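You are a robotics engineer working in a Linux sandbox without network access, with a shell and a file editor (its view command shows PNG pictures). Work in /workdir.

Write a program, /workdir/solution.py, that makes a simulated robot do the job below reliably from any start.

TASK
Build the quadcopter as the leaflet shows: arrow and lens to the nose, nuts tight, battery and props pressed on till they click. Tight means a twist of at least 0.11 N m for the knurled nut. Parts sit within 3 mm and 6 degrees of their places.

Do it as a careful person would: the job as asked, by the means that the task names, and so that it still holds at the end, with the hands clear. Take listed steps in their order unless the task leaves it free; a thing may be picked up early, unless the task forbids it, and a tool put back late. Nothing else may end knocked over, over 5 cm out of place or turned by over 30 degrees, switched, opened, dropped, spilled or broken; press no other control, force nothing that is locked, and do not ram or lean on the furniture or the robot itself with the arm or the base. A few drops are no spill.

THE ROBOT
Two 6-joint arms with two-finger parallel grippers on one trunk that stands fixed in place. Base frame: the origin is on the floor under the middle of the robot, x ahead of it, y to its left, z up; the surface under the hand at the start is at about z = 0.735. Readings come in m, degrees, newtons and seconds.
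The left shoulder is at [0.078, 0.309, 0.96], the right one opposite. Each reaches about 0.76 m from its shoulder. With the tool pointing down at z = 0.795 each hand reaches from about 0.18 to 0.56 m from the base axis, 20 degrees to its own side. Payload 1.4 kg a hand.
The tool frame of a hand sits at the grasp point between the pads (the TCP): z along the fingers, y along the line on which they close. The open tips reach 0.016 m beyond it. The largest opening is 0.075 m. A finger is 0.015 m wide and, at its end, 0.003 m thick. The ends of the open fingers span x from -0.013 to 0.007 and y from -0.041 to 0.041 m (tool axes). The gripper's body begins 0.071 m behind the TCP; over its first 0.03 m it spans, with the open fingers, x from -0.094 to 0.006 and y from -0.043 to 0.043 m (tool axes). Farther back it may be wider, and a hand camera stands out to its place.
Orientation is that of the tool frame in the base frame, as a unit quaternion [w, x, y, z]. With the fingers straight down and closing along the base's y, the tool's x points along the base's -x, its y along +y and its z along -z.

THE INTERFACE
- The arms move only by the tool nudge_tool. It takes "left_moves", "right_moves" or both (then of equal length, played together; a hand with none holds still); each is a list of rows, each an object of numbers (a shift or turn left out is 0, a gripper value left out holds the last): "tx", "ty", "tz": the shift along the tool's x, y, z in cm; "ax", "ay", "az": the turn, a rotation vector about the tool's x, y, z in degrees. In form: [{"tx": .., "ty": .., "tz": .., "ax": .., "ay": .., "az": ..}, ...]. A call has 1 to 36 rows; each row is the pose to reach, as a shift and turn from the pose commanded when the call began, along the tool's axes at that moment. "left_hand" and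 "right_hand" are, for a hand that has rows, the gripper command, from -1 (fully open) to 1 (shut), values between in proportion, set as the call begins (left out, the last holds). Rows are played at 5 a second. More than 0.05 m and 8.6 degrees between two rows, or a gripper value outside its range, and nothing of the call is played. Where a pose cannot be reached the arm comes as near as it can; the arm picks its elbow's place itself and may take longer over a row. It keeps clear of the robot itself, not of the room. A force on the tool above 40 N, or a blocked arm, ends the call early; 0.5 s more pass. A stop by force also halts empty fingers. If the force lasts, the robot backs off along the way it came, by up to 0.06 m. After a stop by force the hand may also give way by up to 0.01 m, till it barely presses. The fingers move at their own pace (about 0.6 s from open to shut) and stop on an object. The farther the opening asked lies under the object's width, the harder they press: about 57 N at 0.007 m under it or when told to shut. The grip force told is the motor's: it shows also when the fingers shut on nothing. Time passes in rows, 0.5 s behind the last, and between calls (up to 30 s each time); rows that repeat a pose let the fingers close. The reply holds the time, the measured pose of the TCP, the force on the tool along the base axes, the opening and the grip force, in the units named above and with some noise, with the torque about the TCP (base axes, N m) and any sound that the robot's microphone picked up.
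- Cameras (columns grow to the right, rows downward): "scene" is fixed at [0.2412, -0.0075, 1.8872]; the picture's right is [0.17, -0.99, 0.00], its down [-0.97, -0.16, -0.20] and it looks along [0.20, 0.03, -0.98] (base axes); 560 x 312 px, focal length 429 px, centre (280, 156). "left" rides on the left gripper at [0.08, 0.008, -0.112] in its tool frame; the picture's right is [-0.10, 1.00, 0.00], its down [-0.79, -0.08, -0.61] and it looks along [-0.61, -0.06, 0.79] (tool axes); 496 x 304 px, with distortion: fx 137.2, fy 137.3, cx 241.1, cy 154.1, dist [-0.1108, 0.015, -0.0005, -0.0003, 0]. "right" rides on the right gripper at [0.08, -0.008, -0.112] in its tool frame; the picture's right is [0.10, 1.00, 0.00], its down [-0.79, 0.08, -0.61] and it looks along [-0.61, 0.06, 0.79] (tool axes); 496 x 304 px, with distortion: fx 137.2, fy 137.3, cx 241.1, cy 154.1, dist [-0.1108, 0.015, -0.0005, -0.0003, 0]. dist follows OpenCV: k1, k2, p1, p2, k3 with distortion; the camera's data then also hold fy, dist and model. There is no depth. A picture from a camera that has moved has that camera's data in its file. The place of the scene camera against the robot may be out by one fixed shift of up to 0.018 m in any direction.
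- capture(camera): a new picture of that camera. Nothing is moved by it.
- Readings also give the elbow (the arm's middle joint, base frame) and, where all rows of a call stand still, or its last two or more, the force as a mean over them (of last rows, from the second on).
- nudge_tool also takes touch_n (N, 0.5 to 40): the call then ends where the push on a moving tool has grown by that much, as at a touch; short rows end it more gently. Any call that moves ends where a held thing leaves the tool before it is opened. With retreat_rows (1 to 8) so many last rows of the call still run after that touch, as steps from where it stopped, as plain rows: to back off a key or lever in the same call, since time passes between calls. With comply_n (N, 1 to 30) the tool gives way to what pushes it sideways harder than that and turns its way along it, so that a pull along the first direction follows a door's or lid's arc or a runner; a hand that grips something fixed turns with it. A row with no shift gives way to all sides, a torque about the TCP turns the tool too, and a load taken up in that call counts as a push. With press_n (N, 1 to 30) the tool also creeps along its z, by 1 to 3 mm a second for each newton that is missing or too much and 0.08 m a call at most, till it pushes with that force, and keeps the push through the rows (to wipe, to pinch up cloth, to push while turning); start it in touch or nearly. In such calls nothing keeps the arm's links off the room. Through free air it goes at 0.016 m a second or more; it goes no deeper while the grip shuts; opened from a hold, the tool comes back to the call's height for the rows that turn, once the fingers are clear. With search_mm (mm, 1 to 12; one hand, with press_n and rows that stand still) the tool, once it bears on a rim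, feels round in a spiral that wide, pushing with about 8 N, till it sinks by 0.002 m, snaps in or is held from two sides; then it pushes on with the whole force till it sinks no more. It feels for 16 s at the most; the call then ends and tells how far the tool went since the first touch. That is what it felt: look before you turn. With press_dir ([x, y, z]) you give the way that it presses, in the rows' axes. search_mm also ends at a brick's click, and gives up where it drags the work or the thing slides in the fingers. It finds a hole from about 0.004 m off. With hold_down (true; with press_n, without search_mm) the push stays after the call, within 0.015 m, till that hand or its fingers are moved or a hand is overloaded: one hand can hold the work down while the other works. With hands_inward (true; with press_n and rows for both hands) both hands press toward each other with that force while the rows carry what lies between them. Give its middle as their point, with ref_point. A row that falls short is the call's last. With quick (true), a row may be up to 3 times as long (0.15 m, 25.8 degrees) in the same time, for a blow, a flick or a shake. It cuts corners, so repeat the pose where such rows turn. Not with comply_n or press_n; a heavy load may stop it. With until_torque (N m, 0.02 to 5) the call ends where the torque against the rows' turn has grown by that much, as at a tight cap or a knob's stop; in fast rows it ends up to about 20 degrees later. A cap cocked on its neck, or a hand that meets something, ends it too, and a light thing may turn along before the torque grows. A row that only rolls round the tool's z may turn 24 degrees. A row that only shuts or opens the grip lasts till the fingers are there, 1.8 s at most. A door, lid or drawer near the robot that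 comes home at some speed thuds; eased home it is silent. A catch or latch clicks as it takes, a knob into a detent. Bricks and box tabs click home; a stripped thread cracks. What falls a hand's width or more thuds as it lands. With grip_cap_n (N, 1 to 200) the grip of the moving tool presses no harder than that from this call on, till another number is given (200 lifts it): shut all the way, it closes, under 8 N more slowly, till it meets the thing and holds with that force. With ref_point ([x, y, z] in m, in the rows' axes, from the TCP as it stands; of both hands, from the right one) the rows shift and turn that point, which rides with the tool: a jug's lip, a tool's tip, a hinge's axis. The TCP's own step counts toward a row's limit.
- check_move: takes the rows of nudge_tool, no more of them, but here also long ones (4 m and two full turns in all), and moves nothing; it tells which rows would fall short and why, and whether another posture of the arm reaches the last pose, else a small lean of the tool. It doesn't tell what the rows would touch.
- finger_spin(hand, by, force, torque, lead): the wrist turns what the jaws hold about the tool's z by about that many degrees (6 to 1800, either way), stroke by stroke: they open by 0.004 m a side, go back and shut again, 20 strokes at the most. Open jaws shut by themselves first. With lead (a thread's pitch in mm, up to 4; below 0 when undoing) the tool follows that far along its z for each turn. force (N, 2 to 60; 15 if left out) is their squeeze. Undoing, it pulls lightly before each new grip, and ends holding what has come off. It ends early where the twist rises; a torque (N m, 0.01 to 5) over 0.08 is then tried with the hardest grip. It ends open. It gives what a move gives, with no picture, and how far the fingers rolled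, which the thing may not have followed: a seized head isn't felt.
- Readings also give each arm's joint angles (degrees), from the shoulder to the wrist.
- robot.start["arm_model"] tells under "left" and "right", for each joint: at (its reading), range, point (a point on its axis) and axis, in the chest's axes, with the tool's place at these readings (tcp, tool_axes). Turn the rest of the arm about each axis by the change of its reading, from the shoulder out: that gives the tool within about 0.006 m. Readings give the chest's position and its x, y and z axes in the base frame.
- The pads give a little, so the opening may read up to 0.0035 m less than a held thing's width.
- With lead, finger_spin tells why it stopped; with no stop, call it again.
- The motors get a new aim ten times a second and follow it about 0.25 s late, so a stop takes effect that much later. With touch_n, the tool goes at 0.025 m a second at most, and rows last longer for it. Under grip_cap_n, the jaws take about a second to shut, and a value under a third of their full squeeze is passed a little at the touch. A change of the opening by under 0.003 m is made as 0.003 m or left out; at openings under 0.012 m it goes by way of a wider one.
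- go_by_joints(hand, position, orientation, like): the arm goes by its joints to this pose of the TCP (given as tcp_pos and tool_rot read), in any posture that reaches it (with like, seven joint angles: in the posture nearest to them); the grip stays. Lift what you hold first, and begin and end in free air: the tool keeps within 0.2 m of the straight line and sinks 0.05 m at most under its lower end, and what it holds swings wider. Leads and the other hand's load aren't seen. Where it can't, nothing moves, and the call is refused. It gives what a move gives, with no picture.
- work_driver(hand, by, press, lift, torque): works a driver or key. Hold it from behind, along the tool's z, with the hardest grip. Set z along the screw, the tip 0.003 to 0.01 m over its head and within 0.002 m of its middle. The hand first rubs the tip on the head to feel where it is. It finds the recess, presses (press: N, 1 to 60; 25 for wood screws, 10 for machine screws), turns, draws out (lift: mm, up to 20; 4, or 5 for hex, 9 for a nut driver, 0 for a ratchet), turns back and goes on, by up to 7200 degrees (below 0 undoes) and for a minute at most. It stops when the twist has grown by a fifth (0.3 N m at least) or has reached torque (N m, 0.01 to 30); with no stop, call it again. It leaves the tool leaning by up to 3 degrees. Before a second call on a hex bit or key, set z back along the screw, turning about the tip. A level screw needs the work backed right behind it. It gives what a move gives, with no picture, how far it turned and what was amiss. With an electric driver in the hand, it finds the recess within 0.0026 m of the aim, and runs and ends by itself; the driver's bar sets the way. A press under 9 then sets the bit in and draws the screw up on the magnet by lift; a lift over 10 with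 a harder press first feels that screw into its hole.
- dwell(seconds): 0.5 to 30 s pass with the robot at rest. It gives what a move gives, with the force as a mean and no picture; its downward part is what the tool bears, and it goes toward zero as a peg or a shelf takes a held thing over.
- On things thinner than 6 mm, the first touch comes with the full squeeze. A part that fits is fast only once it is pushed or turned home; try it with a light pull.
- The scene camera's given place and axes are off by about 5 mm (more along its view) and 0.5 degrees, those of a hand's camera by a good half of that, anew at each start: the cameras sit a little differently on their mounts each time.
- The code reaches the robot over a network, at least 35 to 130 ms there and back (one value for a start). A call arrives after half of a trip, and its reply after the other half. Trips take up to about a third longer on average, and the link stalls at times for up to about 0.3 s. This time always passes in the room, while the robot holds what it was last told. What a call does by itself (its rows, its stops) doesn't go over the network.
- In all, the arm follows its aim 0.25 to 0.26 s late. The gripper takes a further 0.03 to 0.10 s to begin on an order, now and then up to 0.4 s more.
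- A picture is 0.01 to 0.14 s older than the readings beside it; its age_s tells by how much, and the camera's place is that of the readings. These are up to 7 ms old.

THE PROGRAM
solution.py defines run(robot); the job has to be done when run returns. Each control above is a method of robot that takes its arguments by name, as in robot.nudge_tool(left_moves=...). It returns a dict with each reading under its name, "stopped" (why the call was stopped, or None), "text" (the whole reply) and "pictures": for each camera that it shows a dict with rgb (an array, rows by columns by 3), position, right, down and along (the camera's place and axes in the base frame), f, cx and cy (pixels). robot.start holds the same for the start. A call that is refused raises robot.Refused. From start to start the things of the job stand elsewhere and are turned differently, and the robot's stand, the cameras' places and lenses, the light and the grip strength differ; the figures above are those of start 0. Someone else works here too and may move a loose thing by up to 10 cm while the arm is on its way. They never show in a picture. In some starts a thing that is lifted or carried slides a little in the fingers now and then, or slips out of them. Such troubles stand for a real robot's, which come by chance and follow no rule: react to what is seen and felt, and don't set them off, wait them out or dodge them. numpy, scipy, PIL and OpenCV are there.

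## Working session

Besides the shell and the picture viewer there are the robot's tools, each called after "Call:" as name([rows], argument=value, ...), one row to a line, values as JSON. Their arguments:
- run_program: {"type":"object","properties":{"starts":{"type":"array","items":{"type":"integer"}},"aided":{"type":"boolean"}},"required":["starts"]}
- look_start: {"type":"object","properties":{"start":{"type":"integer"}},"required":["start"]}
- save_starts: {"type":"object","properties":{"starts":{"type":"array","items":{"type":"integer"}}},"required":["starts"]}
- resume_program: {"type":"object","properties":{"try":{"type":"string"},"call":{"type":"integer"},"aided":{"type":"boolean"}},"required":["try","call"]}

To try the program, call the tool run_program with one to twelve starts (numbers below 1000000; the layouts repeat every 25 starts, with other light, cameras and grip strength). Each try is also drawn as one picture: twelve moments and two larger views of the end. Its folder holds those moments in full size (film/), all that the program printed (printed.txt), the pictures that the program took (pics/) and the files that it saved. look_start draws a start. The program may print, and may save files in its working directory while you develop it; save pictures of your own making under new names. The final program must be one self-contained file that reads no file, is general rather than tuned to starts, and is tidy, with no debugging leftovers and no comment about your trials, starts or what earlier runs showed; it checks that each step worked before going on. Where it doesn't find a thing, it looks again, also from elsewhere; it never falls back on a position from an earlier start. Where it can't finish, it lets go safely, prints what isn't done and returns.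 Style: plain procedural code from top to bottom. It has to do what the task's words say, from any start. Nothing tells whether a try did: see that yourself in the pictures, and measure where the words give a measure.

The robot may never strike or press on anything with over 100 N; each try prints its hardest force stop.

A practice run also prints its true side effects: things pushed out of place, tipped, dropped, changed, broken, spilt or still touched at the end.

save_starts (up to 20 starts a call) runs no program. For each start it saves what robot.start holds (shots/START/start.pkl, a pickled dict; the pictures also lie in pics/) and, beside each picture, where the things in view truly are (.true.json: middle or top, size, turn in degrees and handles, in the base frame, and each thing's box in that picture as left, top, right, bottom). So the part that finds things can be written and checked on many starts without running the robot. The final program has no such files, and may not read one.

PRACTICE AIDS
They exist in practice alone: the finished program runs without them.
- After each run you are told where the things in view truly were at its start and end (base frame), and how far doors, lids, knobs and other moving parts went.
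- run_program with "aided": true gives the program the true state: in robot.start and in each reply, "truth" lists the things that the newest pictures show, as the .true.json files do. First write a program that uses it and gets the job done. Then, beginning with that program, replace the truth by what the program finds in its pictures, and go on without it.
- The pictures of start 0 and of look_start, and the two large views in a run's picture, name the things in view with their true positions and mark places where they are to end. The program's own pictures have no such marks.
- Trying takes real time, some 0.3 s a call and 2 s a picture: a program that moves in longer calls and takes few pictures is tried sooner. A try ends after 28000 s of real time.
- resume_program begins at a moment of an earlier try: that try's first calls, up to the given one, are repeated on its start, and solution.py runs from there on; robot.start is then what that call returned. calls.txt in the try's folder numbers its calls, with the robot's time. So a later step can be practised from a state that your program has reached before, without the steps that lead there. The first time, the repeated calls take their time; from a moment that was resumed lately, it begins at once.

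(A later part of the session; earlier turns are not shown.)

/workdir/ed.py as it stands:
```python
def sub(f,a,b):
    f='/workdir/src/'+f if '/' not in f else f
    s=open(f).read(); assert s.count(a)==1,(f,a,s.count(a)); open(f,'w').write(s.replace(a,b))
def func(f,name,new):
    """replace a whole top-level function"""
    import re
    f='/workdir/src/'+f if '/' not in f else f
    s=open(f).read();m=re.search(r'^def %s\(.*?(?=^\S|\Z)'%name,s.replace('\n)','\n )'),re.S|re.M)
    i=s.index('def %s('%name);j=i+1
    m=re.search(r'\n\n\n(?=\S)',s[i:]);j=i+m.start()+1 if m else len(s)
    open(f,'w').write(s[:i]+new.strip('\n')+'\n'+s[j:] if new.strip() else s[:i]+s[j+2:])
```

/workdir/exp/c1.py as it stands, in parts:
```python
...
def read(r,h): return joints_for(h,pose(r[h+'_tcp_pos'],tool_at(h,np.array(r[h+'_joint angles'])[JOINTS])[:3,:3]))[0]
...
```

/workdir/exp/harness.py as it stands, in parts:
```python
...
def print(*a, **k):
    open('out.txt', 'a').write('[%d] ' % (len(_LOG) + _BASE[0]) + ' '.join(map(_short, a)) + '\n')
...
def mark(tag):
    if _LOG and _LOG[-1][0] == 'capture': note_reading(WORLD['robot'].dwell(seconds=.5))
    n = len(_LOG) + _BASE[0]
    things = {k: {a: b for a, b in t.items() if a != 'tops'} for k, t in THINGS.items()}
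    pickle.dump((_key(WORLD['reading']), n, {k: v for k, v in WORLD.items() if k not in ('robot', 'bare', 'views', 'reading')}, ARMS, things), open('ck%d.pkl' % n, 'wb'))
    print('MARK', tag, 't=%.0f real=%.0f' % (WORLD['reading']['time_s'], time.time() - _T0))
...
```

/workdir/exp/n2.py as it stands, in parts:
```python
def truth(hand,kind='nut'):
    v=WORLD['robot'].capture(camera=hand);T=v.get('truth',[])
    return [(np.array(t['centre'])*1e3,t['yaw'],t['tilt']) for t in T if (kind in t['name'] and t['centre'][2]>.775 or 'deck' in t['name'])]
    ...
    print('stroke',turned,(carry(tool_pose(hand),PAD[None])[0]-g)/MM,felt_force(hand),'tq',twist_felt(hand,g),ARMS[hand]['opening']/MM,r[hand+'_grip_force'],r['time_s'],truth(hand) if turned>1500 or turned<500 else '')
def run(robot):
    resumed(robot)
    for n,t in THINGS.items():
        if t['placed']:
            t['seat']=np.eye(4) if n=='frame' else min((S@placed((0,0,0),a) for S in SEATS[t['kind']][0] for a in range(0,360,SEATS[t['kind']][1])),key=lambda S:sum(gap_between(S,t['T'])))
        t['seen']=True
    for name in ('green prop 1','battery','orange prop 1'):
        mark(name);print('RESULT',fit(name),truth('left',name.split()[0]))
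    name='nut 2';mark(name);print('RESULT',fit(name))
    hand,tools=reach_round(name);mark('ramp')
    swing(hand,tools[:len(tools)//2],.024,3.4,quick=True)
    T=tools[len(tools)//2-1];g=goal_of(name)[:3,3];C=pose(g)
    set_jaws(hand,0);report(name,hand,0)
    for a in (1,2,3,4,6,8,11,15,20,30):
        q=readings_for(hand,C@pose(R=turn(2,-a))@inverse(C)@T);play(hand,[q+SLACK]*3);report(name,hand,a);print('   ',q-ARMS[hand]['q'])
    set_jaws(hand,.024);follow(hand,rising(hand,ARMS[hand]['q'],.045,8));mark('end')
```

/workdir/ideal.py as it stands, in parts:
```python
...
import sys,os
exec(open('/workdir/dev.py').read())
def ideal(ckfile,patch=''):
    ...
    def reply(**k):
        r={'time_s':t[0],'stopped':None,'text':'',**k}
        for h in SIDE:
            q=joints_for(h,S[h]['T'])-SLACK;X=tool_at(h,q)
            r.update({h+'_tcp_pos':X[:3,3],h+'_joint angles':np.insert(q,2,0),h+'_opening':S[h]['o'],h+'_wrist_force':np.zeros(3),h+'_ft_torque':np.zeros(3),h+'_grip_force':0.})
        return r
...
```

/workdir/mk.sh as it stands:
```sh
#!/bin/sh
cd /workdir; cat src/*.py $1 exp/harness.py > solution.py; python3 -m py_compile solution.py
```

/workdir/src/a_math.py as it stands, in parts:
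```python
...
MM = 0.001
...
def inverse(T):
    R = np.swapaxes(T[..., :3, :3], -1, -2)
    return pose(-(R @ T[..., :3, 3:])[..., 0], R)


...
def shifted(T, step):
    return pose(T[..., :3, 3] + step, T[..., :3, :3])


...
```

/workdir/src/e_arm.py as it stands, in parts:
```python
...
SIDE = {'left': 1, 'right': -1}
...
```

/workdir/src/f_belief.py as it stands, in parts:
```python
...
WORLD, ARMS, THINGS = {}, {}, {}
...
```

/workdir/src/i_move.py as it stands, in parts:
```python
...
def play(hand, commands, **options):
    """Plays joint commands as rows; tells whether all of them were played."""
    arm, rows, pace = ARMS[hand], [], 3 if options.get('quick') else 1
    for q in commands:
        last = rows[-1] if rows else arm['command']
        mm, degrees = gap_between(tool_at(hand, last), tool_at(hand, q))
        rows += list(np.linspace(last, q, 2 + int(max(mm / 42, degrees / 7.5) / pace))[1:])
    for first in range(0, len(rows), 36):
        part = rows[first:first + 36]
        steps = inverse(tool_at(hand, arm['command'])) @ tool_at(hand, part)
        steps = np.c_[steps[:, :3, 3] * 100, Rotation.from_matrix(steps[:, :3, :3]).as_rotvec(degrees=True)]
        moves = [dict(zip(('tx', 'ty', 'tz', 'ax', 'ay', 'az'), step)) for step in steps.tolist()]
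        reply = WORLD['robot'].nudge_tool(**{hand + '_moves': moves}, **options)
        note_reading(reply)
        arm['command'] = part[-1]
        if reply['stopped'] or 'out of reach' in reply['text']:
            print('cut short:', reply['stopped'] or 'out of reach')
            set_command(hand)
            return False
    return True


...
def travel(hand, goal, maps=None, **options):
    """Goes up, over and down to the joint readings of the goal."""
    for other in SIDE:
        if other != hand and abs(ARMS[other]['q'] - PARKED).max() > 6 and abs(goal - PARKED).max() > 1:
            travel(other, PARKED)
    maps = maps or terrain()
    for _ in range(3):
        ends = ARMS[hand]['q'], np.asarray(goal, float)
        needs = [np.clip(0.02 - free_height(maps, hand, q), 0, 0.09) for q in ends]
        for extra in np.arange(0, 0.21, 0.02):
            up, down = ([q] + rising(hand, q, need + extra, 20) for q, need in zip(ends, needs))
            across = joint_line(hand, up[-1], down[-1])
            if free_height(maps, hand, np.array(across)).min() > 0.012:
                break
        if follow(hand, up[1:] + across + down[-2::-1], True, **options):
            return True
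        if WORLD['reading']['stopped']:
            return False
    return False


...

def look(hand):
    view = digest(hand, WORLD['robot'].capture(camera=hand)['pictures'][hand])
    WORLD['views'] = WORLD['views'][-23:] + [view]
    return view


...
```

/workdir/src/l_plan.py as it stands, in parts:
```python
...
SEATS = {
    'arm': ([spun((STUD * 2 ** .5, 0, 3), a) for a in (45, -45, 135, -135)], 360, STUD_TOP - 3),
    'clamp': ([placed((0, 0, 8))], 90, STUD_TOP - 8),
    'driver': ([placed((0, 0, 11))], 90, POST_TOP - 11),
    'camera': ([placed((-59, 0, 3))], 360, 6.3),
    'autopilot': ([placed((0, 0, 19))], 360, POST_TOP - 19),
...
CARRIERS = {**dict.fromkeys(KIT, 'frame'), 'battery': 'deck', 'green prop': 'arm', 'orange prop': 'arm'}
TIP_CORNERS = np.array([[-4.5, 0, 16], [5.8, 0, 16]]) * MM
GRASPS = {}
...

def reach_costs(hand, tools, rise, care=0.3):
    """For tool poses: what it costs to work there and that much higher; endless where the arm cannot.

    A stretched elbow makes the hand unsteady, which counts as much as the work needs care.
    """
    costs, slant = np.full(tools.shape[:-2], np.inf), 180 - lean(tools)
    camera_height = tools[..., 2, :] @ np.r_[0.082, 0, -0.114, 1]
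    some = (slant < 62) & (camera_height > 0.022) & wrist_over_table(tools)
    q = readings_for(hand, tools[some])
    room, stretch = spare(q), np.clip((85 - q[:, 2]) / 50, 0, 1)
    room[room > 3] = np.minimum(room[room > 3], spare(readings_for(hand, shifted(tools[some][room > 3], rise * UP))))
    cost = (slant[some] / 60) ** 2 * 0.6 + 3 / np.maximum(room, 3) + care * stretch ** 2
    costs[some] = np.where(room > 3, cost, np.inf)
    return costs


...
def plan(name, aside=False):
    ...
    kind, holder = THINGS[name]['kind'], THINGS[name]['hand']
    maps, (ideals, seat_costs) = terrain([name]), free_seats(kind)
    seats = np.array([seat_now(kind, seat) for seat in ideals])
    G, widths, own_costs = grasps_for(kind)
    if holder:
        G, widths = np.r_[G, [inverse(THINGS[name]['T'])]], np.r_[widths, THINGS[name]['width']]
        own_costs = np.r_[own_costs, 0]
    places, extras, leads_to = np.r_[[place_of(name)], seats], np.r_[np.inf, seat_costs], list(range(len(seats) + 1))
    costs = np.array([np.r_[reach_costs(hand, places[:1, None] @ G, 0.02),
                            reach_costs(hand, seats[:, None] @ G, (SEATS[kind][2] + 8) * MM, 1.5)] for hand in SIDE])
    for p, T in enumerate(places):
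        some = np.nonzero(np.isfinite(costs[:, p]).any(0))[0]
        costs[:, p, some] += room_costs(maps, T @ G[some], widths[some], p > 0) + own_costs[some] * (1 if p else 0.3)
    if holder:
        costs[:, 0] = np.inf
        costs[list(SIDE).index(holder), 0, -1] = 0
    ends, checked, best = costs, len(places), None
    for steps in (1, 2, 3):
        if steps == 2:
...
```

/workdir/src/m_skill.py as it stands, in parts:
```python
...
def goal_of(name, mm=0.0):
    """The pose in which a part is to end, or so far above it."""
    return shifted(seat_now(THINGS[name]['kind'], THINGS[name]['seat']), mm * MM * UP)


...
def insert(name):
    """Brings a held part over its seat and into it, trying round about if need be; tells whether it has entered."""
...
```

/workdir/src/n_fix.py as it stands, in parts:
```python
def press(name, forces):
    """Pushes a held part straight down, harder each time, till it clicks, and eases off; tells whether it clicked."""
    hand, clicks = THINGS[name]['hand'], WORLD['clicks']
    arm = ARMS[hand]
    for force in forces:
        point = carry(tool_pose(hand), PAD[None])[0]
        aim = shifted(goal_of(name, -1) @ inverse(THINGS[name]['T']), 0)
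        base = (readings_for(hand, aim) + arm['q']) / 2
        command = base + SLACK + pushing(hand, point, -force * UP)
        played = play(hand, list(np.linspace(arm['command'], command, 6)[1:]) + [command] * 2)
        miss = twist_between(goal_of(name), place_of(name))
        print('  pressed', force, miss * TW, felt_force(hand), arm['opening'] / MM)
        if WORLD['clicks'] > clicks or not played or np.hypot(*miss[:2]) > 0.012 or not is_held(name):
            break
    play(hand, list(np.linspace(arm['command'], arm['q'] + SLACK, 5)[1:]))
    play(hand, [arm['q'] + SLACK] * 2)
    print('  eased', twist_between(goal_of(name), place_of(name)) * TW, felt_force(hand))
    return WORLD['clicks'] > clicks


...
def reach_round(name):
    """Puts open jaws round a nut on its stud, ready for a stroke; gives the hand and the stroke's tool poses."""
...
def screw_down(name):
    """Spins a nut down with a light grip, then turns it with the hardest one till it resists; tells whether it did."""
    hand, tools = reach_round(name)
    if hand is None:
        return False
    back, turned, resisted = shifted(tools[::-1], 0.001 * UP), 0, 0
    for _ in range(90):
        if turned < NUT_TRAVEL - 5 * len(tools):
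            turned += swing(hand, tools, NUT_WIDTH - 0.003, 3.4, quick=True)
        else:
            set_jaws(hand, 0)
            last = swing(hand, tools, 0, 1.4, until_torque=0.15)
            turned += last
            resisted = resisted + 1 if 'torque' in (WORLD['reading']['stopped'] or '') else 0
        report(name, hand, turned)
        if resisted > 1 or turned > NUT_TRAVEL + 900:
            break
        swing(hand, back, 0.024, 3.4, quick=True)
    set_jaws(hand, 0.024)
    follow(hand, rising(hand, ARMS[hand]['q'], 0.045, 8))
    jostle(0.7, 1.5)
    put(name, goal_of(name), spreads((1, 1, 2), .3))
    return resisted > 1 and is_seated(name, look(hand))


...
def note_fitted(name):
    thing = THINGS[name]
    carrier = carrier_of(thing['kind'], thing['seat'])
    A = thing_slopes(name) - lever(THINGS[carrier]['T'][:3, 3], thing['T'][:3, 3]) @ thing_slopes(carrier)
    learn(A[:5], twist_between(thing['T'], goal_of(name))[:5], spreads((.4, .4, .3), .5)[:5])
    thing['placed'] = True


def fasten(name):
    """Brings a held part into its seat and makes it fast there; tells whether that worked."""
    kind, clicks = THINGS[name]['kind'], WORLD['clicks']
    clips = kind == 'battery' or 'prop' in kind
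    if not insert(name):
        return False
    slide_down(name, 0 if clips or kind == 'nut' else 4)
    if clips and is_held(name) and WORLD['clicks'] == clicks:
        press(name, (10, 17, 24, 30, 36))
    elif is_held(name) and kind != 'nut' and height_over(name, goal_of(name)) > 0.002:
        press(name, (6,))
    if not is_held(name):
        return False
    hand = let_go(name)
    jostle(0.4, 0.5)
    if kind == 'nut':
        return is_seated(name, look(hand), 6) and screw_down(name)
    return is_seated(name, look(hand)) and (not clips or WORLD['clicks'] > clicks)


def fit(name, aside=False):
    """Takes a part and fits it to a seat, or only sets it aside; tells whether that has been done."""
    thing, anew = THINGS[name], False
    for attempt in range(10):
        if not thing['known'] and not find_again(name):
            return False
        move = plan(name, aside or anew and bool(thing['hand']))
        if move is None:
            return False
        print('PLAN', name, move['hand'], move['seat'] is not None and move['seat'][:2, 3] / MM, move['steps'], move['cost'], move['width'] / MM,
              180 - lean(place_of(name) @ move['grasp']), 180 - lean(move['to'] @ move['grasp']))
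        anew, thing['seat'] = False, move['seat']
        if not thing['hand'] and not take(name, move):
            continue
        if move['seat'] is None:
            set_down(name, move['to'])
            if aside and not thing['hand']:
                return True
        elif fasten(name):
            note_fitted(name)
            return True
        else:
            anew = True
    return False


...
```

```bash
cd /workdir && cat > /tmp/e1.py <<'E'
import sys; sys.path.insert(0,'/workdir')
from ed import *
sub('i_move.py',"        arm['command'] = part[-1]\n","        arm['command'], WORLD['stopped'] = part[-1], reply['stopped'] or ''\n")
sub('i_move.py',"        if WORLD['reading']['stopped']:\n","        if WORLD['stopped']:\n")
sub('n_fix.py',"'torque' in (WORLD['reading']['stopped'] or '')","'torque' in WORLD['stopped']")
sub('n_fix.py',"press(name, (10, 17, 24, 30, 36))","press(name, (4, 7, 10, 14, 18, 23, 29, 35))")
sub('n_fix.py',"aim = shifted(goal_of(name, -1) @ inverse(THINGS[name]['T']), 0)","aim = goal_of(name, -1) @ inverse(THINGS[name]['T'])")
sub('n_fix.py',"    for attempt in range(10):","    for attempt in range(ATTEMPTS):")
s=open('/workdir/exp/n2.py').read()
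s=s.replace("for name in ('green prop 1','battery','orange prop 1'):","for name in ('green prop 1',):").replace("mark('end')","""look(hand)
    for name in ('battery','orange prop 1'):
        mark(name);print('RESULT',fit(name),truth('left',name.split()[0]))
    mark('end')
ATTEMPTS=3""").replace("    hand,tools=reach_round(name);mark('ramp')","    if not THINGS[name]['placed']: note_fitted(name)\n    hand,tools=reach_round(name);mark('ramp')")
s=s.replace("def run(robot):","_fasten=fasten\ndef fasten(name):\n    ok=_fasten(name);print('FASTENED',ok);return ok or not THINGS[name]['hand'] and THINGS[name]['known']\ndef run(robot):")
open('/workdir/exp/n2.py','w').write(s)
E
python3 /tmp/e1.py; ./mk.sh exp/n2.py;  python3 ideal.py runs/018_start47/ck311.pkl | cut -c1-170 | grep -v -E 'tuned|dipped|seen|stroke' | head -90
```

```text
[0] MARK green prop 1 t=647 real=0
[0] PLAN green prop 1 right (-95 -95) 1 3.8 14.4 32 60
[3] down (-0.02 0.01 2.0 -0.00 0.00 0.00) (0.00 0.00 0.00) gap 16.0 (13.6 67 67 77 82 10.0)
[4] down (0.74 0.19 1.1 0.03 -0.14 0.00) (0.00 0.00 0.00) gap 16.0 (13.6 66 67 77 82 10.0)
[7] lifted (50 0.90 0) (0.00 0.00 0.00 0.00 0.00 0.00) 15.0 (1.4 0.14)
[8] over (50 0.90 0) (50 0.90 0) (-0.11 0.22 25 0.00 0.01 -0.01) (60 41 95 43 148 91)
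[12] TEXT click
[12]   pressed 4 (-10.8 -2.8 -15.9 0.05 3.6 -0.24) (0.00 0.00 0.00) 15.0
[14]   eased (-10.8 -2.8 -15.9 0.05 3.6 -0.24) (0.00 0.00 0.00)
[16] FASTENED True
[17] RESULT True ()
[18] MARK nut 2 t=686 real=3
[18] PLAN nut 2 left (29 29) 1 1.4 16.5 25 25
[22] down (0.05 0.05 2.0 0.01 -0.01 0.01) (0.00 0.00 0.00) gap 16.0 (48 58 69 31 92 0.25)
[23] down (0.06 0.05 1.0 0.01 -0.01 0.01) (0.00 0.00 0.00) gap 16.0 (48 58 69 31 92 0.25)
[26] lifted (50 0.90 0) (0.00 0.00 0.00 0.00 0.00 0.00) 15.0 (1.0 0.02)
[27] over (50 0.90 0) (50 0.90 0) (-0.21 -0.13 25 -0.00 -0.00 -0.00) (23 41 82 35 93 4.0)
[31]    down (0.04 0.05 -3.0 -0.00 0.00 -0.00) (0.00 0.00 0.00)
[35] round left 220 10.0 (-0.01 -0.02 1.0 -0.00 0.00 -0.00) (50 0.90 0)
[60] cut short: torque
[65] cut short: torque
[69] FASTENED True
[69] RESULT True
[71] round left 220 10.0 (-0.01 -0.01 1.0 -0.00 -0.00 -0.00) (50 0.90 0)
[71] MARK ramp t=828 real=7
[72] TEXT click
[76]     (-0.00 0.00 -0.00 0.00 0.00 -0.00)
[78]     (-0.00 0.00 -0.00 0.00 0.00 -0.00)
[80]     (-0.00 0.00 -0.00 0.00 0.00 -0.00)
[82]     (-0.00 0.00 -0.00 0.00 0.00 -0.00)
[84]     (-0.00 0.00 -0.00 0.00 0.00 -0.00)
[86]     (-0.00 0.00 -0.00 0.00 0.00 -0.00)
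[88]     (-0.00 0.00 -0.00 0.00 0.00 -0.00)
[90]     (-0.00 0.00 -0.00 0.00 0.00 -0.00)
[92]     (0.00 0.00 -0.00 0.00 0.00 0.00)
[94]     (0.00 0.00 -0.00 0.00 0.00 0.00)
[96] MARK battery t=849 real=7
[96] PLAN battery right (0.00 0.00) 1 1.9 32 40 40
[100] down (0.00 -0.03 -0.01 -0.01 -0.00 -0.00) (0.00 0.00 0.00) gap 16.0 (-1.3 58 68 53 49 -93)
[103] lifted (50 0.90 0) (0.00 0.00 0.00 0.00 0.00 0.00) 15.0 (0.03 0.01)
[104] over (50 0.90 0) (50 0.90 0) (-0.22 0.12 25 -0.01 0.01 0.00) (49 50 67 33 117 42)
[108]    down (0.08 -0.08 -3.0 -0.00 0.00 0.00) (0.00 0.00 0.00)
[109] TEXT click
[109]   pressed 4 (-15.6 -10.6 -25 -2.3 3.9 0.42) (0.00 0.00 0.00) 15.0
[111]   eased (-15.6 -10.6 -25 -2.3 3.9 0.42) (0.00 0.00 0.00)
[113] FASTENED True
[114] RESULT True ()
[115] MARK orange prop 1 t=893 real=7
[115] PLAN orange prop 1 right False 2 4.0 14.4 17.4 20
[118] down (0.17 -0.02 2.2 -0.01 -0.04 -0.06) (0.00 0.00 0.00) gap 16.0 (10.8 58 74 63 84 15.8)
[119] down (-0.07 -0.07 0.91 -0.02 -0.00 -0.06) (0.00 0.00 0.00) gap 16.0 (10.8 58 74 63 84 15.8)
[122] lifted (50 0.90 0) (0.00 0.00 0.00 0.00 0.00 0.00) 15.0 (0.92 0.06)
[126] PLAN orange prop 1 right (95 -95) 1 2.4 14.4 40 50
[129] down (-0.02 -0.01 2.0 -0.00 0.00 0.00) (0.00 0.00 0.00) gap 16.0 (-4.8 51 103 41 52 62)
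[132] lifted (50 0.90 0) (0.00 0.00 0.00 0.00 0.00 0.00) 15.0 (2.0 0.00)
[133] over (50 0.90 0) (50 0.90 0) (-0.27 -0.04 25 -0.01 0.02 0.00) (26 45 90 -4.2 74 -12.6)
[137] TEXT click
[137]   pressed 4 (-24 -12.4 -31 -2.9 6.0 -0.41) (0.00 0.00 0.00) 15.0
[139]   eased (-24 -12.4 -31 -2.9 6.0 -0.41) (0.00 0.00 0.00)
[141] FASTENED True
[142] RESULT True ()
[143] MARK end t=958 real=12
[143] real 12 s cpu 14 s
```

```bash
cd /workdir && cat > /tmp/e1.py <<'E'
import sys; sys.path.insert(0,'/workdir')
from ed import *
sub('l_plan.py',"def reach_costs(hand, tools, rise, care=0.3):","def reach_costs(hand, tools, rise, care=0.3, push=0.0):")
sub('l_plan.py',"    A stretched elbow makes the hand unsteady, which counts as much as the work needs care.","    A stretched elbow is unsteady and a slanted hand is weak, which counts as the work needs care or a push.")
sub('l_plan.py',"(slant[some] / 60) ** 2 * 0.6 +","(slant[some] / 60) ** 2 * (0.6 + push) +")
sub('l_plan.py',"""    costs = np.array([np.r_[reach_costs(hand, places[:1, None] @ G, 0.02),
                            reach_costs(hand, seats[:, None] @ G, (SEATS[kind][2] + 8) * MM, 1.5)] for hand in SIDE])
""","""    rise, push = (SEATS[kind][2] + 8) * MM, 3.0 * (kind in CLIPPED)
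    costs = np.array([np.r_[reach_costs(hand, places[:1, None] @ G, 0.02),
                            reach_costs(hand, seats[:, None] @ G, rise, 1.5, push)] for hand in SIDE])
""")
sub('l_plan.py',"TIP_CORNERS =","CLIPPED = ('battery', 'green prop', 'orange prop')\nTIP_CORNERS =")
sub('n_fix.py',"    clips = kind == 'battery' or 'prop' in kind\n","    clips = kind in CLIPPED\n")
E
python3 /tmp/e1.py; ./mk.sh exp/n2.py;  python3 ideal.py runs/018_start47/ck311.pkl | cut -c1-170 | grep -E 'PLAN|Error|RESULT' | head -90
```

```text
[0] PLAN green prop 1 right False 2 4.1 14.4 27 51
[10] PLAN green prop 1 right (-95 -95) 1 1.6 14.4 5.0 5.0
[28] RESULT True ()
[29] PLAN nut 2 left (29 29) 1 1.4 16.5 25 25
[80] RESULT True
[107] PLAN battery right False 2 2.8 32 1.0 0.00
[119] PLAN battery left (0.00 0.00) 1 1.5 32 15.0 15.0
[138] RESULT True ()
[139] PLAN orange prop 1 right False 2 4.3 14.4 22 39
[151] PLAN orange prop 1 left (-95 95) 1 1.6 14.4 0.00 0.37
[172] RESULT True ()
```

Call:
resume_program(try="018_start47", call=311, aided=true)

```text
start 47: the program ran to its end; ended at 1231 s after 280 calls; force stops 0; side effects: none; picture: runs/020_start47/film.png
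truly, at the start (base frame, m): motor arm middle [0.301, 0.562, 0.759], turned -115.0 degrees; motor arm middle [0.367, 0.405, 0.762], turned 90.0 degrees; motor arm middle [0.429, 0.405, 0.762], turned 90.0 degrees; motor arm middle [0.468, 0.533, 0.762], turned -28.0 degrees; arm clamp plate middle [0.335, 0.28, 0.757], turned -90.0 degrees; motor driver board middle [0.31, 0.125, 0.751], turned 101.0 degrees; autopilot board middle [0.535, 0.313, 0.754], turned 105.0 degrees; nose camera middle [0.551, 0.447, 0.758], turned -21.0 degrees; top deck middle [0.542, -0.13, 0.766], turned -90.0 degrees; knurled nut middle [0.399, -0.361, 0.753], turned 174.0 degrees; knurled nut middle [0.272, -0.116, 0.753], turned -145.0 degrees; knurled nut middle [0.251, 0.126, 0.741], turned 110.0 degrees; clip-in battery middle [0.54, -0.226, 0.761], turned -180.0 degrees; orange push-on prop middle [0.291, -0.355, 0.754], turned -111.0 degrees; green push-on prop middle [0.357, -0.193, 0.754], turned 92.0 degrees; orange push-on prop middle [0.401, -0.201, 0.754], turned 84.0 degrees
truly, at the end (base frame, m): motor arm middle [0.534, 0.134, 0.765], turned 42.0 degrees; motor arm middle [0.53, 0.023, 0.765], turned -46.0 degrees; motor arm middle [0.42, 0.139, 0.766], turned 133.0 degrees; motor arm middle [0.418, 0.024, 0.765], turned -135.0 degrees; arm clamp plate middle [0.475, 0.08, 0.756], turned -92.0 degrees; motor driver board middle [0.475, 0.08, 0.762], turned 88.0 degrees; autopilot board middle [0.475, 0.08, 0.77], turned -92.0 degrees; nose camera middle [0.411, 0.082, 0.761], turned -92.0 degrees; top deck middle [0.461, 0.081, 0.777], turned -92.0 degrees; knurled nut middle [0.272, -0.116, 0.753], turned -145.0 degrees; knurled nut middle [0.251, 0.126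, 0.741], turned 110.0 degrees; clip-in battery middle [0.474, 0.08, 0.801], turned -92.0 degrees; orange push-on prop middle [0.291, -0.355, 0.754], turned -111.0 degrees; green push-on prop middle [0.38, -0.014, 0.784], turned 45.0 degrees; orange push-on prop middle [0.384, 0.179, 0.784], turned 132.0 degrees; green push-on prop middle [0.325, -0.062, 0.754], turned 139.0 degrees
```

```bash
cd /workdir; cut -c1-215 runs/020_start47/out.txt
```

```text
[311] RESUMED /workdir/runs/018_start47/ck311.pkl 0.50
[311] MARK green prop 1 t=647 real=0
[311] PLAN green prop 1 right False 2 4.1 14.4 27 51
[313] there? 97 0.97 0.40 ((0.39 90 (0.45 2.0)))
[316] down (0.42 0.81 0.16 0.08 -0.66 0.38) (-0.61 -0.52 1.5) gap 16.0 (13.9 60 75 70 82 11.2)
[320] lifted (127 0.92 2.3) (0.36 0.08 0.16 -0.28 -0.32 0.27) 13.9 (1.2 0.80)
[325] there? 126 0.68 0.73 ((0.73 0.37 (0.07 180)))
[325] PLAN green prop 1 right (-95 -95) 1 1.6 14.4 5.0 4.9
[327] there? 90 0.92 0.76 ((0.77 0.29 (0.18 180)))
[330] down (-2.0 -1.8 1.4 -0.09 0.36 -0.03) (-0.51 0.29 0.09) gap 16.0 (30 51 81 44 85 -52)
[334] lifted (90 0.67 0.43) (-0.48 -0.09 -0.17 0.31 -0.10 0.46) 13.9 (2.2 0.40)
[336] over (90 0.70 0.44) (312 0.90 1.5) (3.8 -1.3 24 -0.06 -0.09 0.02) (42 46 75 52 88 -2.9)
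[338]  seen (90 0.67 0.63) (268 0.87 0.85) (0.00 0.00)
[343]   tuned 5 (0.47 0.18 0.25) (2.0 2.5 8.8 1.5 0.73 -0.34)
[344]   dipped (-0.44 0.48 0.14 0.75 1.6 -0.37) (-1.2 -2.3 0.18)
[345]   dipped (-0.11 0.53 -0.72 0.49 1.9 -0.38) (-0.32 -0.51 2.5)
[347]  seen (91 0.73 0.72) (204 0.93 5.7) (-0.00 0.00)
[355]   tuned 7 (0.80 0.72 0.20) (3.1 3.5 12.5 0.17 1.8 -0.25)
[356]   dipped (-0.99 -0.30 -2.8 -1.0 3.1 -0.39) (-1.7 -0.25 1.6)
[357]   dipped (-0.19 -0.10 -3.1 -1.0 3.1 -0.39) (-1.1 -0.63 2.8)
[358]    down (-0.14 0.48 2.4 0.19 0.59 -0.01) (0.50 0.91 4.8)
[359]    down (0.49 -0.11 2.2 0.18 0.45 -0.12) (-2.6 -0.97 3.4)
[360]   pressed 4 (0.37 -0.19 1.8 0.26 0.52 -0.11) (-1.1 -0.68 3.6) 13.9
[361]   pressed 7 (0.07 -0.07 1.1 0.33 0.58 -0.10) (-1.5 -1.1 5.0) 13.9
[362]   pressed 10 (-0.33 0.40 0.60 0.27 0.65 -0.10) (-1.0 -1.1 8.5) 13.9
[363]   pressed 14 (-0.73 0.38 -0.18 0.20 0.73 -0.01) (-1.4 -1.2 11.7) 13.9
[364]   pressed 18 (-0.85 0.30 -0.88 0.28 0.79 -0.10) (-1.1 -0.84 15.5) 13.9
[365] TEXT heard: snap
[365]   pressed 23 (-1.2 0.12 -2.9 0.35 0.86 -0.09) (-0.82 -0.72 22) 13.9
[366]   pressed 29 (-2.1 0.58 -3.7 0.28 0.93 0.01) (-1.1 -0.72 27) 13.9
[367]   pressed 35 (-4.9 -1.9 -9.6 -0.31 1.6 0.09) (-0.54 -0.16 31) 13.9
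[369]   eased (0.60 -0.36 1.2 0.40 0.51 -0.20) (-0.48 -1.1 0.59)
[372] seated? 95 0.57 (-0.13 -0.02 1.2 0.54 0.29 -0.18)
[372] FASTENED False
[373] RESULT True (((463 80 777) -90 0) ((380 -15.0 784) 44 0))
[374] MARK nut 2 t=780 real=339
[374] PLAN nut 2 left (29 29) 1 1.4 16.5 25 25
[377] there? 22 1.00 0.53 ((0.53 0.14 (0.56 16.2)))
[380] down (1.6 1.6 0.23 0.20 0.08 0.14) (-1.4 -0.54 0.38) gap 16.0 (49 57 70 30 91 0.63)
[384] lifted (27 0.95 1.0) (0.37 -0.04 0.23 0.16 0.18 -0.07) 15.5 (0.49 0.59)
[386] over (27 0.86 0.62) (1055 0.77 13.3) (4.7 2.7 26 -0.16 -0.58 0.22) (23 41 82 34 93 4.2)
[388]  seen (28 0.81 1.0) (1109 0.75 12.4) (0.00 0.00)
[392]   tuned 4 (0.06 0.22 0.25) (2.0 -1.5 7.8 -0.67 -0.64 0.28)
[393]   dipped (-1.6 -0.08 -5.2 0.10 0.66 0.28) (-1.3 1.3 0.98)
[394]    down (-1.2 -0.33 4.3 -0.01 0.07 0.22) (0.04 0.10 3.5)
[397] seated? 31 0.84 (0.87 -0.26 3.7 -0.50 -0.45 0.14)
[400] round left 220 10.0 (-1.1 -1.5 1.3 0.04 -0.19 -0.12) (924 0.85 22)
[402] stroke 215 (0.77 0.70 12.5) (2.9 -0.42 -0.76) tq 0.01 15.5 10.8 842 (((462 79 777) -90 0) ((504 109 797) 164 0))
[405] stroke 430 (1.7 1.7 13.9) (3.2 -1.5 -0.66) tq 0.05 15.5 9.9 848 (((462 80 777) -90 0) ((504 109 796) -58 0))
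[407] stroke 640 (0.64 0.38 12.8) (1.7 -1.2 -1.4) tq 0.03 15.8 14.8 855 
[409] stroke 850 (2.3 1.2 12.6) (2.7 -1.4 1.0) tq 0.02 16.1 14.6 861 
[411] stroke 1060 (1.7 1.0 11.7) (2.3 -1.3 -2.8) tq -0.02 16.1 20.0 868 
[413] stroke 1270 (0.51 -0.34 12.8) (2.9 -0.22 -0.96) tq 0.04 16.1 15.7 874 
[415] stroke 1480 (1.3 0.39 12.7) (1.9 0.15 -2.2) tq 0.05 15.2 11.5 881 
[418] stroke 1695 (1.6 0.81 11.8) (3.2 -1.4 -2.3) tq 0.02 15.5 10.6 887 (((462 80 777) -91 0) ((504 108 794) 77 0))
[421] stroke 1905 (1.9 1.2 12.9) (2.7 -0.23 -0.76) tq 0.02 15.2 14.2 894 (((462 80 777) -91 0) ((505 108 793) -147 0))
[425] TEXT stopped in row 6 (left hand): the torque grew by the amount asked; the commanded pose is now the measured one
[425] cut short: stopped in row 6 (left hand): the torque grew by the amount asked; the commanded pose is now the measured one
[427] stroke 2110 (1.7 0.45 13.0) (0.41 -0.39 0.01) tq -0.00 15.2 51 911 (((461 80 777) -91 0) ((505 108 793) 7.0 0))
[430] TEXT stopped in row 4 (left hand): the torque grew by the amount asked; the commanded pose is now the measured one
[430] cut short: stopped in row 4 (left hand): the torque grew by the amount asked; the commanded pose is now the measured one
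[432] stroke 2125 (0.78 -3.1 11.8) (-0.01 0.30 0.10) tq -0.03 14.6 51 919 (((461 80 777) -92 0) ((505 108 793) 7.0 0))
[435] seated? 28 0.47 (-1.0 0.54 0.00 -0.00 -0.00 2.1)
[435] FASTENED True
[435] RESULT True
[438] round left 220 10.0 (-0.40 -1.2 1.9 -0.09 -0.07 0.26) (969 0.82 33)
[438] MARK ramp t=929 real=799
[441] stroke 0 (-0.10 -1.2 10.9) (-2.3 1.8 0.77) tq 0.02 14.6 51 934 (((462 80 777) -91 0) ((505 108 793) 8.0 0))
[443] stroke 1 (-0.29 -0.40 11.4) (1.7 -0.68 1.3) tq 0.08 14.6 51 935 (((462 80 777) -91 0) ((505 108 793) 8.0 0))
[443]     (0.08 0.04 -0.06 -0.00 0.19 -0.74)
[445] stroke 2 (-0.18 -0.30 11.4) (1.7 -0.80 0.23) tq 0.12 14.6 51 936 (((462 80 777) -91 0) ((505 108 793) 8.0 0))
[445]     (0.12 0.16 -0.29 0.19 0.02 -1.7)
[447] stroke 3 (-0.22 -0.30 11.4) (1.5 -1.5 0.18) tq 0.16 14.6 51 938 (((462 80 777) -91 0) ((505 108 793) 7.0 0))
[447]     (0.12 0.15 -0.27 0.16 -0.05 -2.0)
[449] stroke 4 (-0.27 -0.72 11.4) (1.6 -1.9 0.40) tq 0.24 14.6 50 939 (((461 80 777) -92 0) ((505 108 793) 6.0 0))
[449]     (0.11 0.09 -0.16 0.09 -0.03 -2.4)
[451] stroke 6 (-0.23 -0.84 11.4) (1.6 -1.9 0.16) tq 0.39 14.6 51 940 (((461 80 777) -92 0) ((505 108 793) 6.0 0))
[451]     (0.13 0.18 -0.32 0.25 -0.16 -3.1)
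[453] stroke 8 (-0.13 -0.95 11.3) (1.5 -1.6 0.02) tq 0.39 14.6 51 941 (((461 80 777) -92 0) ((505 108 793) 4.0 0))
[453]     (0.15 0.10 -0.18 0.19 -0.10 -3.3)
[455] stroke 11 (-0.18 -0.96 11.4) (1.1 -1.9 -0.51) tq 0.41 14.6 51 942 (((461 81 777) -92 0) ((505 108 793) 2.0 0))
[455]     (0.16 0.23 -0.42 0.41 -0.11 -3.4)
[457] stroke 15 (-0.09 -0.97 11.4) (1.7 -1.6 0.08) tq 0.48 14.9 51 944 (((461 81 777) -92 0) ((505 108 793) -1.00 0))
[457]     (0.22 0.21 -0.40 0.45 0.01 -3.6)
[459] stroke 20 (0.45 -1.2 11.3) (1.0 -1.6 0.60) tq 0.50 14.9 51 945 (((461 81 777) -92 0) ((505 108 793) -5.0 0))
[459]     (0.21 -0.04 0.07 0.27 -0.02 -3.7)
[461] stroke 30 (0.59 -1.5 11.4) (0.81 -1.6 2.3) tq 0.54 14.9 51 946 (((461 81 777) -92 0) ((505 108 793) -12.0 0))
[461]     (0.19 -0.06 0.15 0.39 -0.16 -4.4)
[465] MARK battery t=952 real=887
[465] PLAN battery right False 2 2.8 32 5.4 5.0
[468] there? 71 0.68 0.81 ((0.81 0.24 (0.33 1.1)))
[471] down (-2.3 1.5 0.07 -0.04 0.17 0.11) (-0.01 0.40 0.10) gap 16.0 (11.4 58 65 54 84 -79)
[475] lifted (72 0.42 0.75) (0.44 0.02 -0.14 -0.04 0.01 0.07) 32 (1.3 0.03)
[475] PLAN battery right False 2 2.6 32 5.1 5.0
[480] there? 72 0.70 0.81 ((0.81 0.02 (0.04 0.10)))
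[480] PLAN battery left (0.00 0.00) 1 1.5 32 15.0 15.2
[483] there? 76 0.62 0.80 ((0.80 0.42 (0.10 0.46)))
[486] down (0.13 1.5 -1.6 0.15 0.08 0.05) (-0.22 0.90 -0.50) gap 16.0 (50 37 104 27 87 -10.8)
[490] lifted (79 0.80 2.7) (0.61 0.22 0.28 -0.32 0.45 -0.36) 32 (2.5 0.77)
[492] over (80 0.86 0.78) (979 0.77 17.5) (-3.5 2.9 22 0.25 1.1 -0.06) (27 47 67 55 95 21)
[494]  seen (79 0.92 0.73) (1059 0.77 21) (0.00 0.00)
[498]   tuned 4 (0.38 0.24 0.15) (0.56 -0.80 3.3 -0.97 -0.06 0.19)
[499]   dipped (-1.8 0.07 -7.6 -0.33 0.74 0.05) (-0.20 0.50 -0.60)
[500]    down (-1.2 -0.01 1.2 -0.08 0.38 0.04) (0.27 -0.50 2.5)
[501]   pressed 4 (-1.6 0.44 0.89 0.02 0.56 0.05) (0.07 -0.31 2.9) 32
[502]   pressed 7 (-2.1 0.38 0.59 0.10 0.51 -0.03) (0.96 -0.44 5.7) 32
[503]   pressed 10 (-2.3 1.4 0.18 0.17 0.60 -0.03) (1.0 -0.72 9.6) 32
[504]   pressed 14 (-2.5 1.9 -0.21 0.26 0.55 -0.00) (0.44 -0.47 14.5) 32
[505] TEXT heard: snap
[505]   pressed 18 (-2.9 2.0 -1.4 0.39 0.59 0.02) (1.0 -1.1 16.3) 32
[506]   pressed 23 (-4.2 2.5 -2.5 0.57 0.72 -0.05) (0.74 -0.88 21) 32
[507]   pressed 29 (-7.1 4.4 -7.7 1.1 1.6 -0.02) (-1.5 -0.07 27) 32
[508] TEXT stopped in row 7 (left hand): the arm was blocked; the commanded pose is now the measured one
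[508] cut short: stopped in row 7 (left hand): the arm was blocked; the commanded pose is now the measured one
[509]   pressed 35 (-0.94 0.80 0.17 0.14 0.16 0.11) (0.96 -0.08 2.5) 32
[511]   eased (-0.86 0.76 0.37 0.05 0.20 0.08) (0.62 -0.48 -0.29)
[514] seated? 70 0.88 (-1.2 0.23 0.55 -0.32 0.87 -0.41)
[514] FASTENED False
[515] RESULT True (((461 81 777) -92 0) ((474 80 801) -92 0))
[516] MARK orange prop 1 t=1057 real=1107
[516] PLAN orange prop 1 right False 2 4.1 14.4 17.4 44
[519] there? 99 0.17 0.13 ((0.25 89 (4.8 4.1)))
[523] PLAN orange prop 1 right False 2 4.2 14.4 19.8 44
[525] there? 97 0.91 0.26 ((0.26 89 (0.23 3.0)))
[528] down (-4.8 4.5 0.15 0.19 0.46 0.48) (-0.83 0.88 0.49) gap 16.0 (10.8 60 70 67 85 21)
[529] down (0.17 2.7 0.29 0.25 0.15 0.39) (-0.94 0.57 1.4) gap 16.0 (11.1 59 72 66 85 21)
[533] lifted (130 0.87 11.7) (1.8 0.28 1.7 0.07 -0.06 1.4) 13.9 (3.5 1.0)
[539] there? 106 0.98 0.60 ((0.61 0.99 (0.41 179)))
[539] PLAN orange prop 1 left (-95 95) 1 1.5 14.4 0.03 0.40
[542] there? 90 0.99 0.60 ((0.60 0.29 (0.11 180)))
[545] down (-0.07 -0.22 0.91 0.19 0.20 -0.10) (-1.6 -0.24 -1.0) gap 16.0 (12.2 35 113 35 89 22)
[549] lifted (94 0.91 0.12) (-0.06 0.01 0.13 -0.22 0.06 -0.22) 13.9 (0.52 0.44)
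[551] over (91 0.91 0.36) (352 0.92 4.3) (0.35 1.2 26 0.09 0.03 0.16) (23 35 95 52 89 -28)
[553]  seen (93 0.87 0.55) (305 0.92 4.8) (0.00 0.00)
[554]   tuned 1 (0.12 0.43 0.09) (3.9 -1.2 8.4 -0.09 -0.97 -0.13)
[555]   dipped (-0.32 1.0 -1.2 0.59 0.34 -0.13) (-0.61 -0.32 1.4)
[556]   dipped (-0.14 0.94 -1.6 0.63 0.44 -0.13) (-1.1 0.67 0.98)
[558]  seen (93 0.89 0.49) (309 0.91 2.8) (-0.00 0.00)
[559]   tuned 1 (0.15 0.23 0.10) (2.9 -1.4 5.9 0.20 -0.43 -0.16)
[560]   dipped (-0.72 0.72 -0.68 0.72 0.53 -0.15) (-0.04 0.40 1.8)
[561]   dipped (-0.75 0.71 -0.90 0.67 0.66 -0.15) (-0.44 0.29 2.3)
[563]  seen (93 0.87 0.43) (307 0.91 4.9) (0.00 0.00)
[566]   tuned 3 (0.21 0.06 0.03) (2.3 -1.1 5.4 -0.26 -0.48 -0.04)
[567]   dipped (0.91 -0.05 0.57 0.09 0.33 0.06) (-0.06 0.29 3.3)
[568]   dipped (0.76 -0.42 0.53 0.26 0.47 -0.04) (-1.9 0.45 4.2)
[570]  seen (93 0.89 0.52) (305 0.93 1.7) (0.00 0.00)
[573]   tuned 3 (0.07 0.36 0.04) (2.3 -1.4 5.3 -0.03 -0.17 -0.07)
[574]   dipped (-0.38 0.70 -0.47 0.62 0.84 -0.06) (-0.74 1.2 0.69)
[575]   dipped (-0.39 1.2 -4.9 0.96 1.1 -0.06) (-1.4 -0.04 5.0)
[576]    down (0.32 0.72 2.5 0.43 0.14 -0.07) (0.56 -0.69 3.9)
[577]   pressed 4 (0.31 0.80 2.4 0.34 0.18 -0.07) (-0.40 0.34 3.6) 13.9
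[578]   pressed 7 (0.11 0.38 2.2 0.33 0.18 -0.07) (0.97 -0.08 6.6) 13.9
[579]   pressed 10 (0.02 0.69 2.0 0.33 0.18 -0.07) (0.55 -0.16 9.9) 13.9
[580]   pressed 14 (-0.40 0.29 1.6 0.37 0.27 -0.07) (0.66 -0.12 12.9) 13.9
[581]   pressed 18 (-0.60 0.39 1.3 0.37 0.27 -0.07) (-0.14 -0.13 17.6) 13.9
[582] TEXT heard: snap
[582]   pressed 23 (-0.85 0.78 0.42 0.33 0.17 -0.07) (0.15 -0.39 22) 13.9
[583]   pressed 29 (-2.6 0.90 -0.73 0.45 0.44 -0.17) (0.13 -0.25 27) 13.9
[584]   pressed 35 (-5.1 1.7 -4.5 0.68 0.99 -0.17) (-0.38 -0.61 33) 13.9
[586]   eased (-0.15 0.19 1.4 0.47 0.00 -0.17) (-0.44 0.49 1.9)
[589] seated? 95 0.89 (0.09 0.57 0.96 0.21 -0.24 -0.42)
[589] FASTENED False
[590] RESULT True (((461 81 777) -92 0) ((384 179 784) 132 0))
[591] MARK end t=1231 real=1496
[591] real 1496 s cpu 43 s
```

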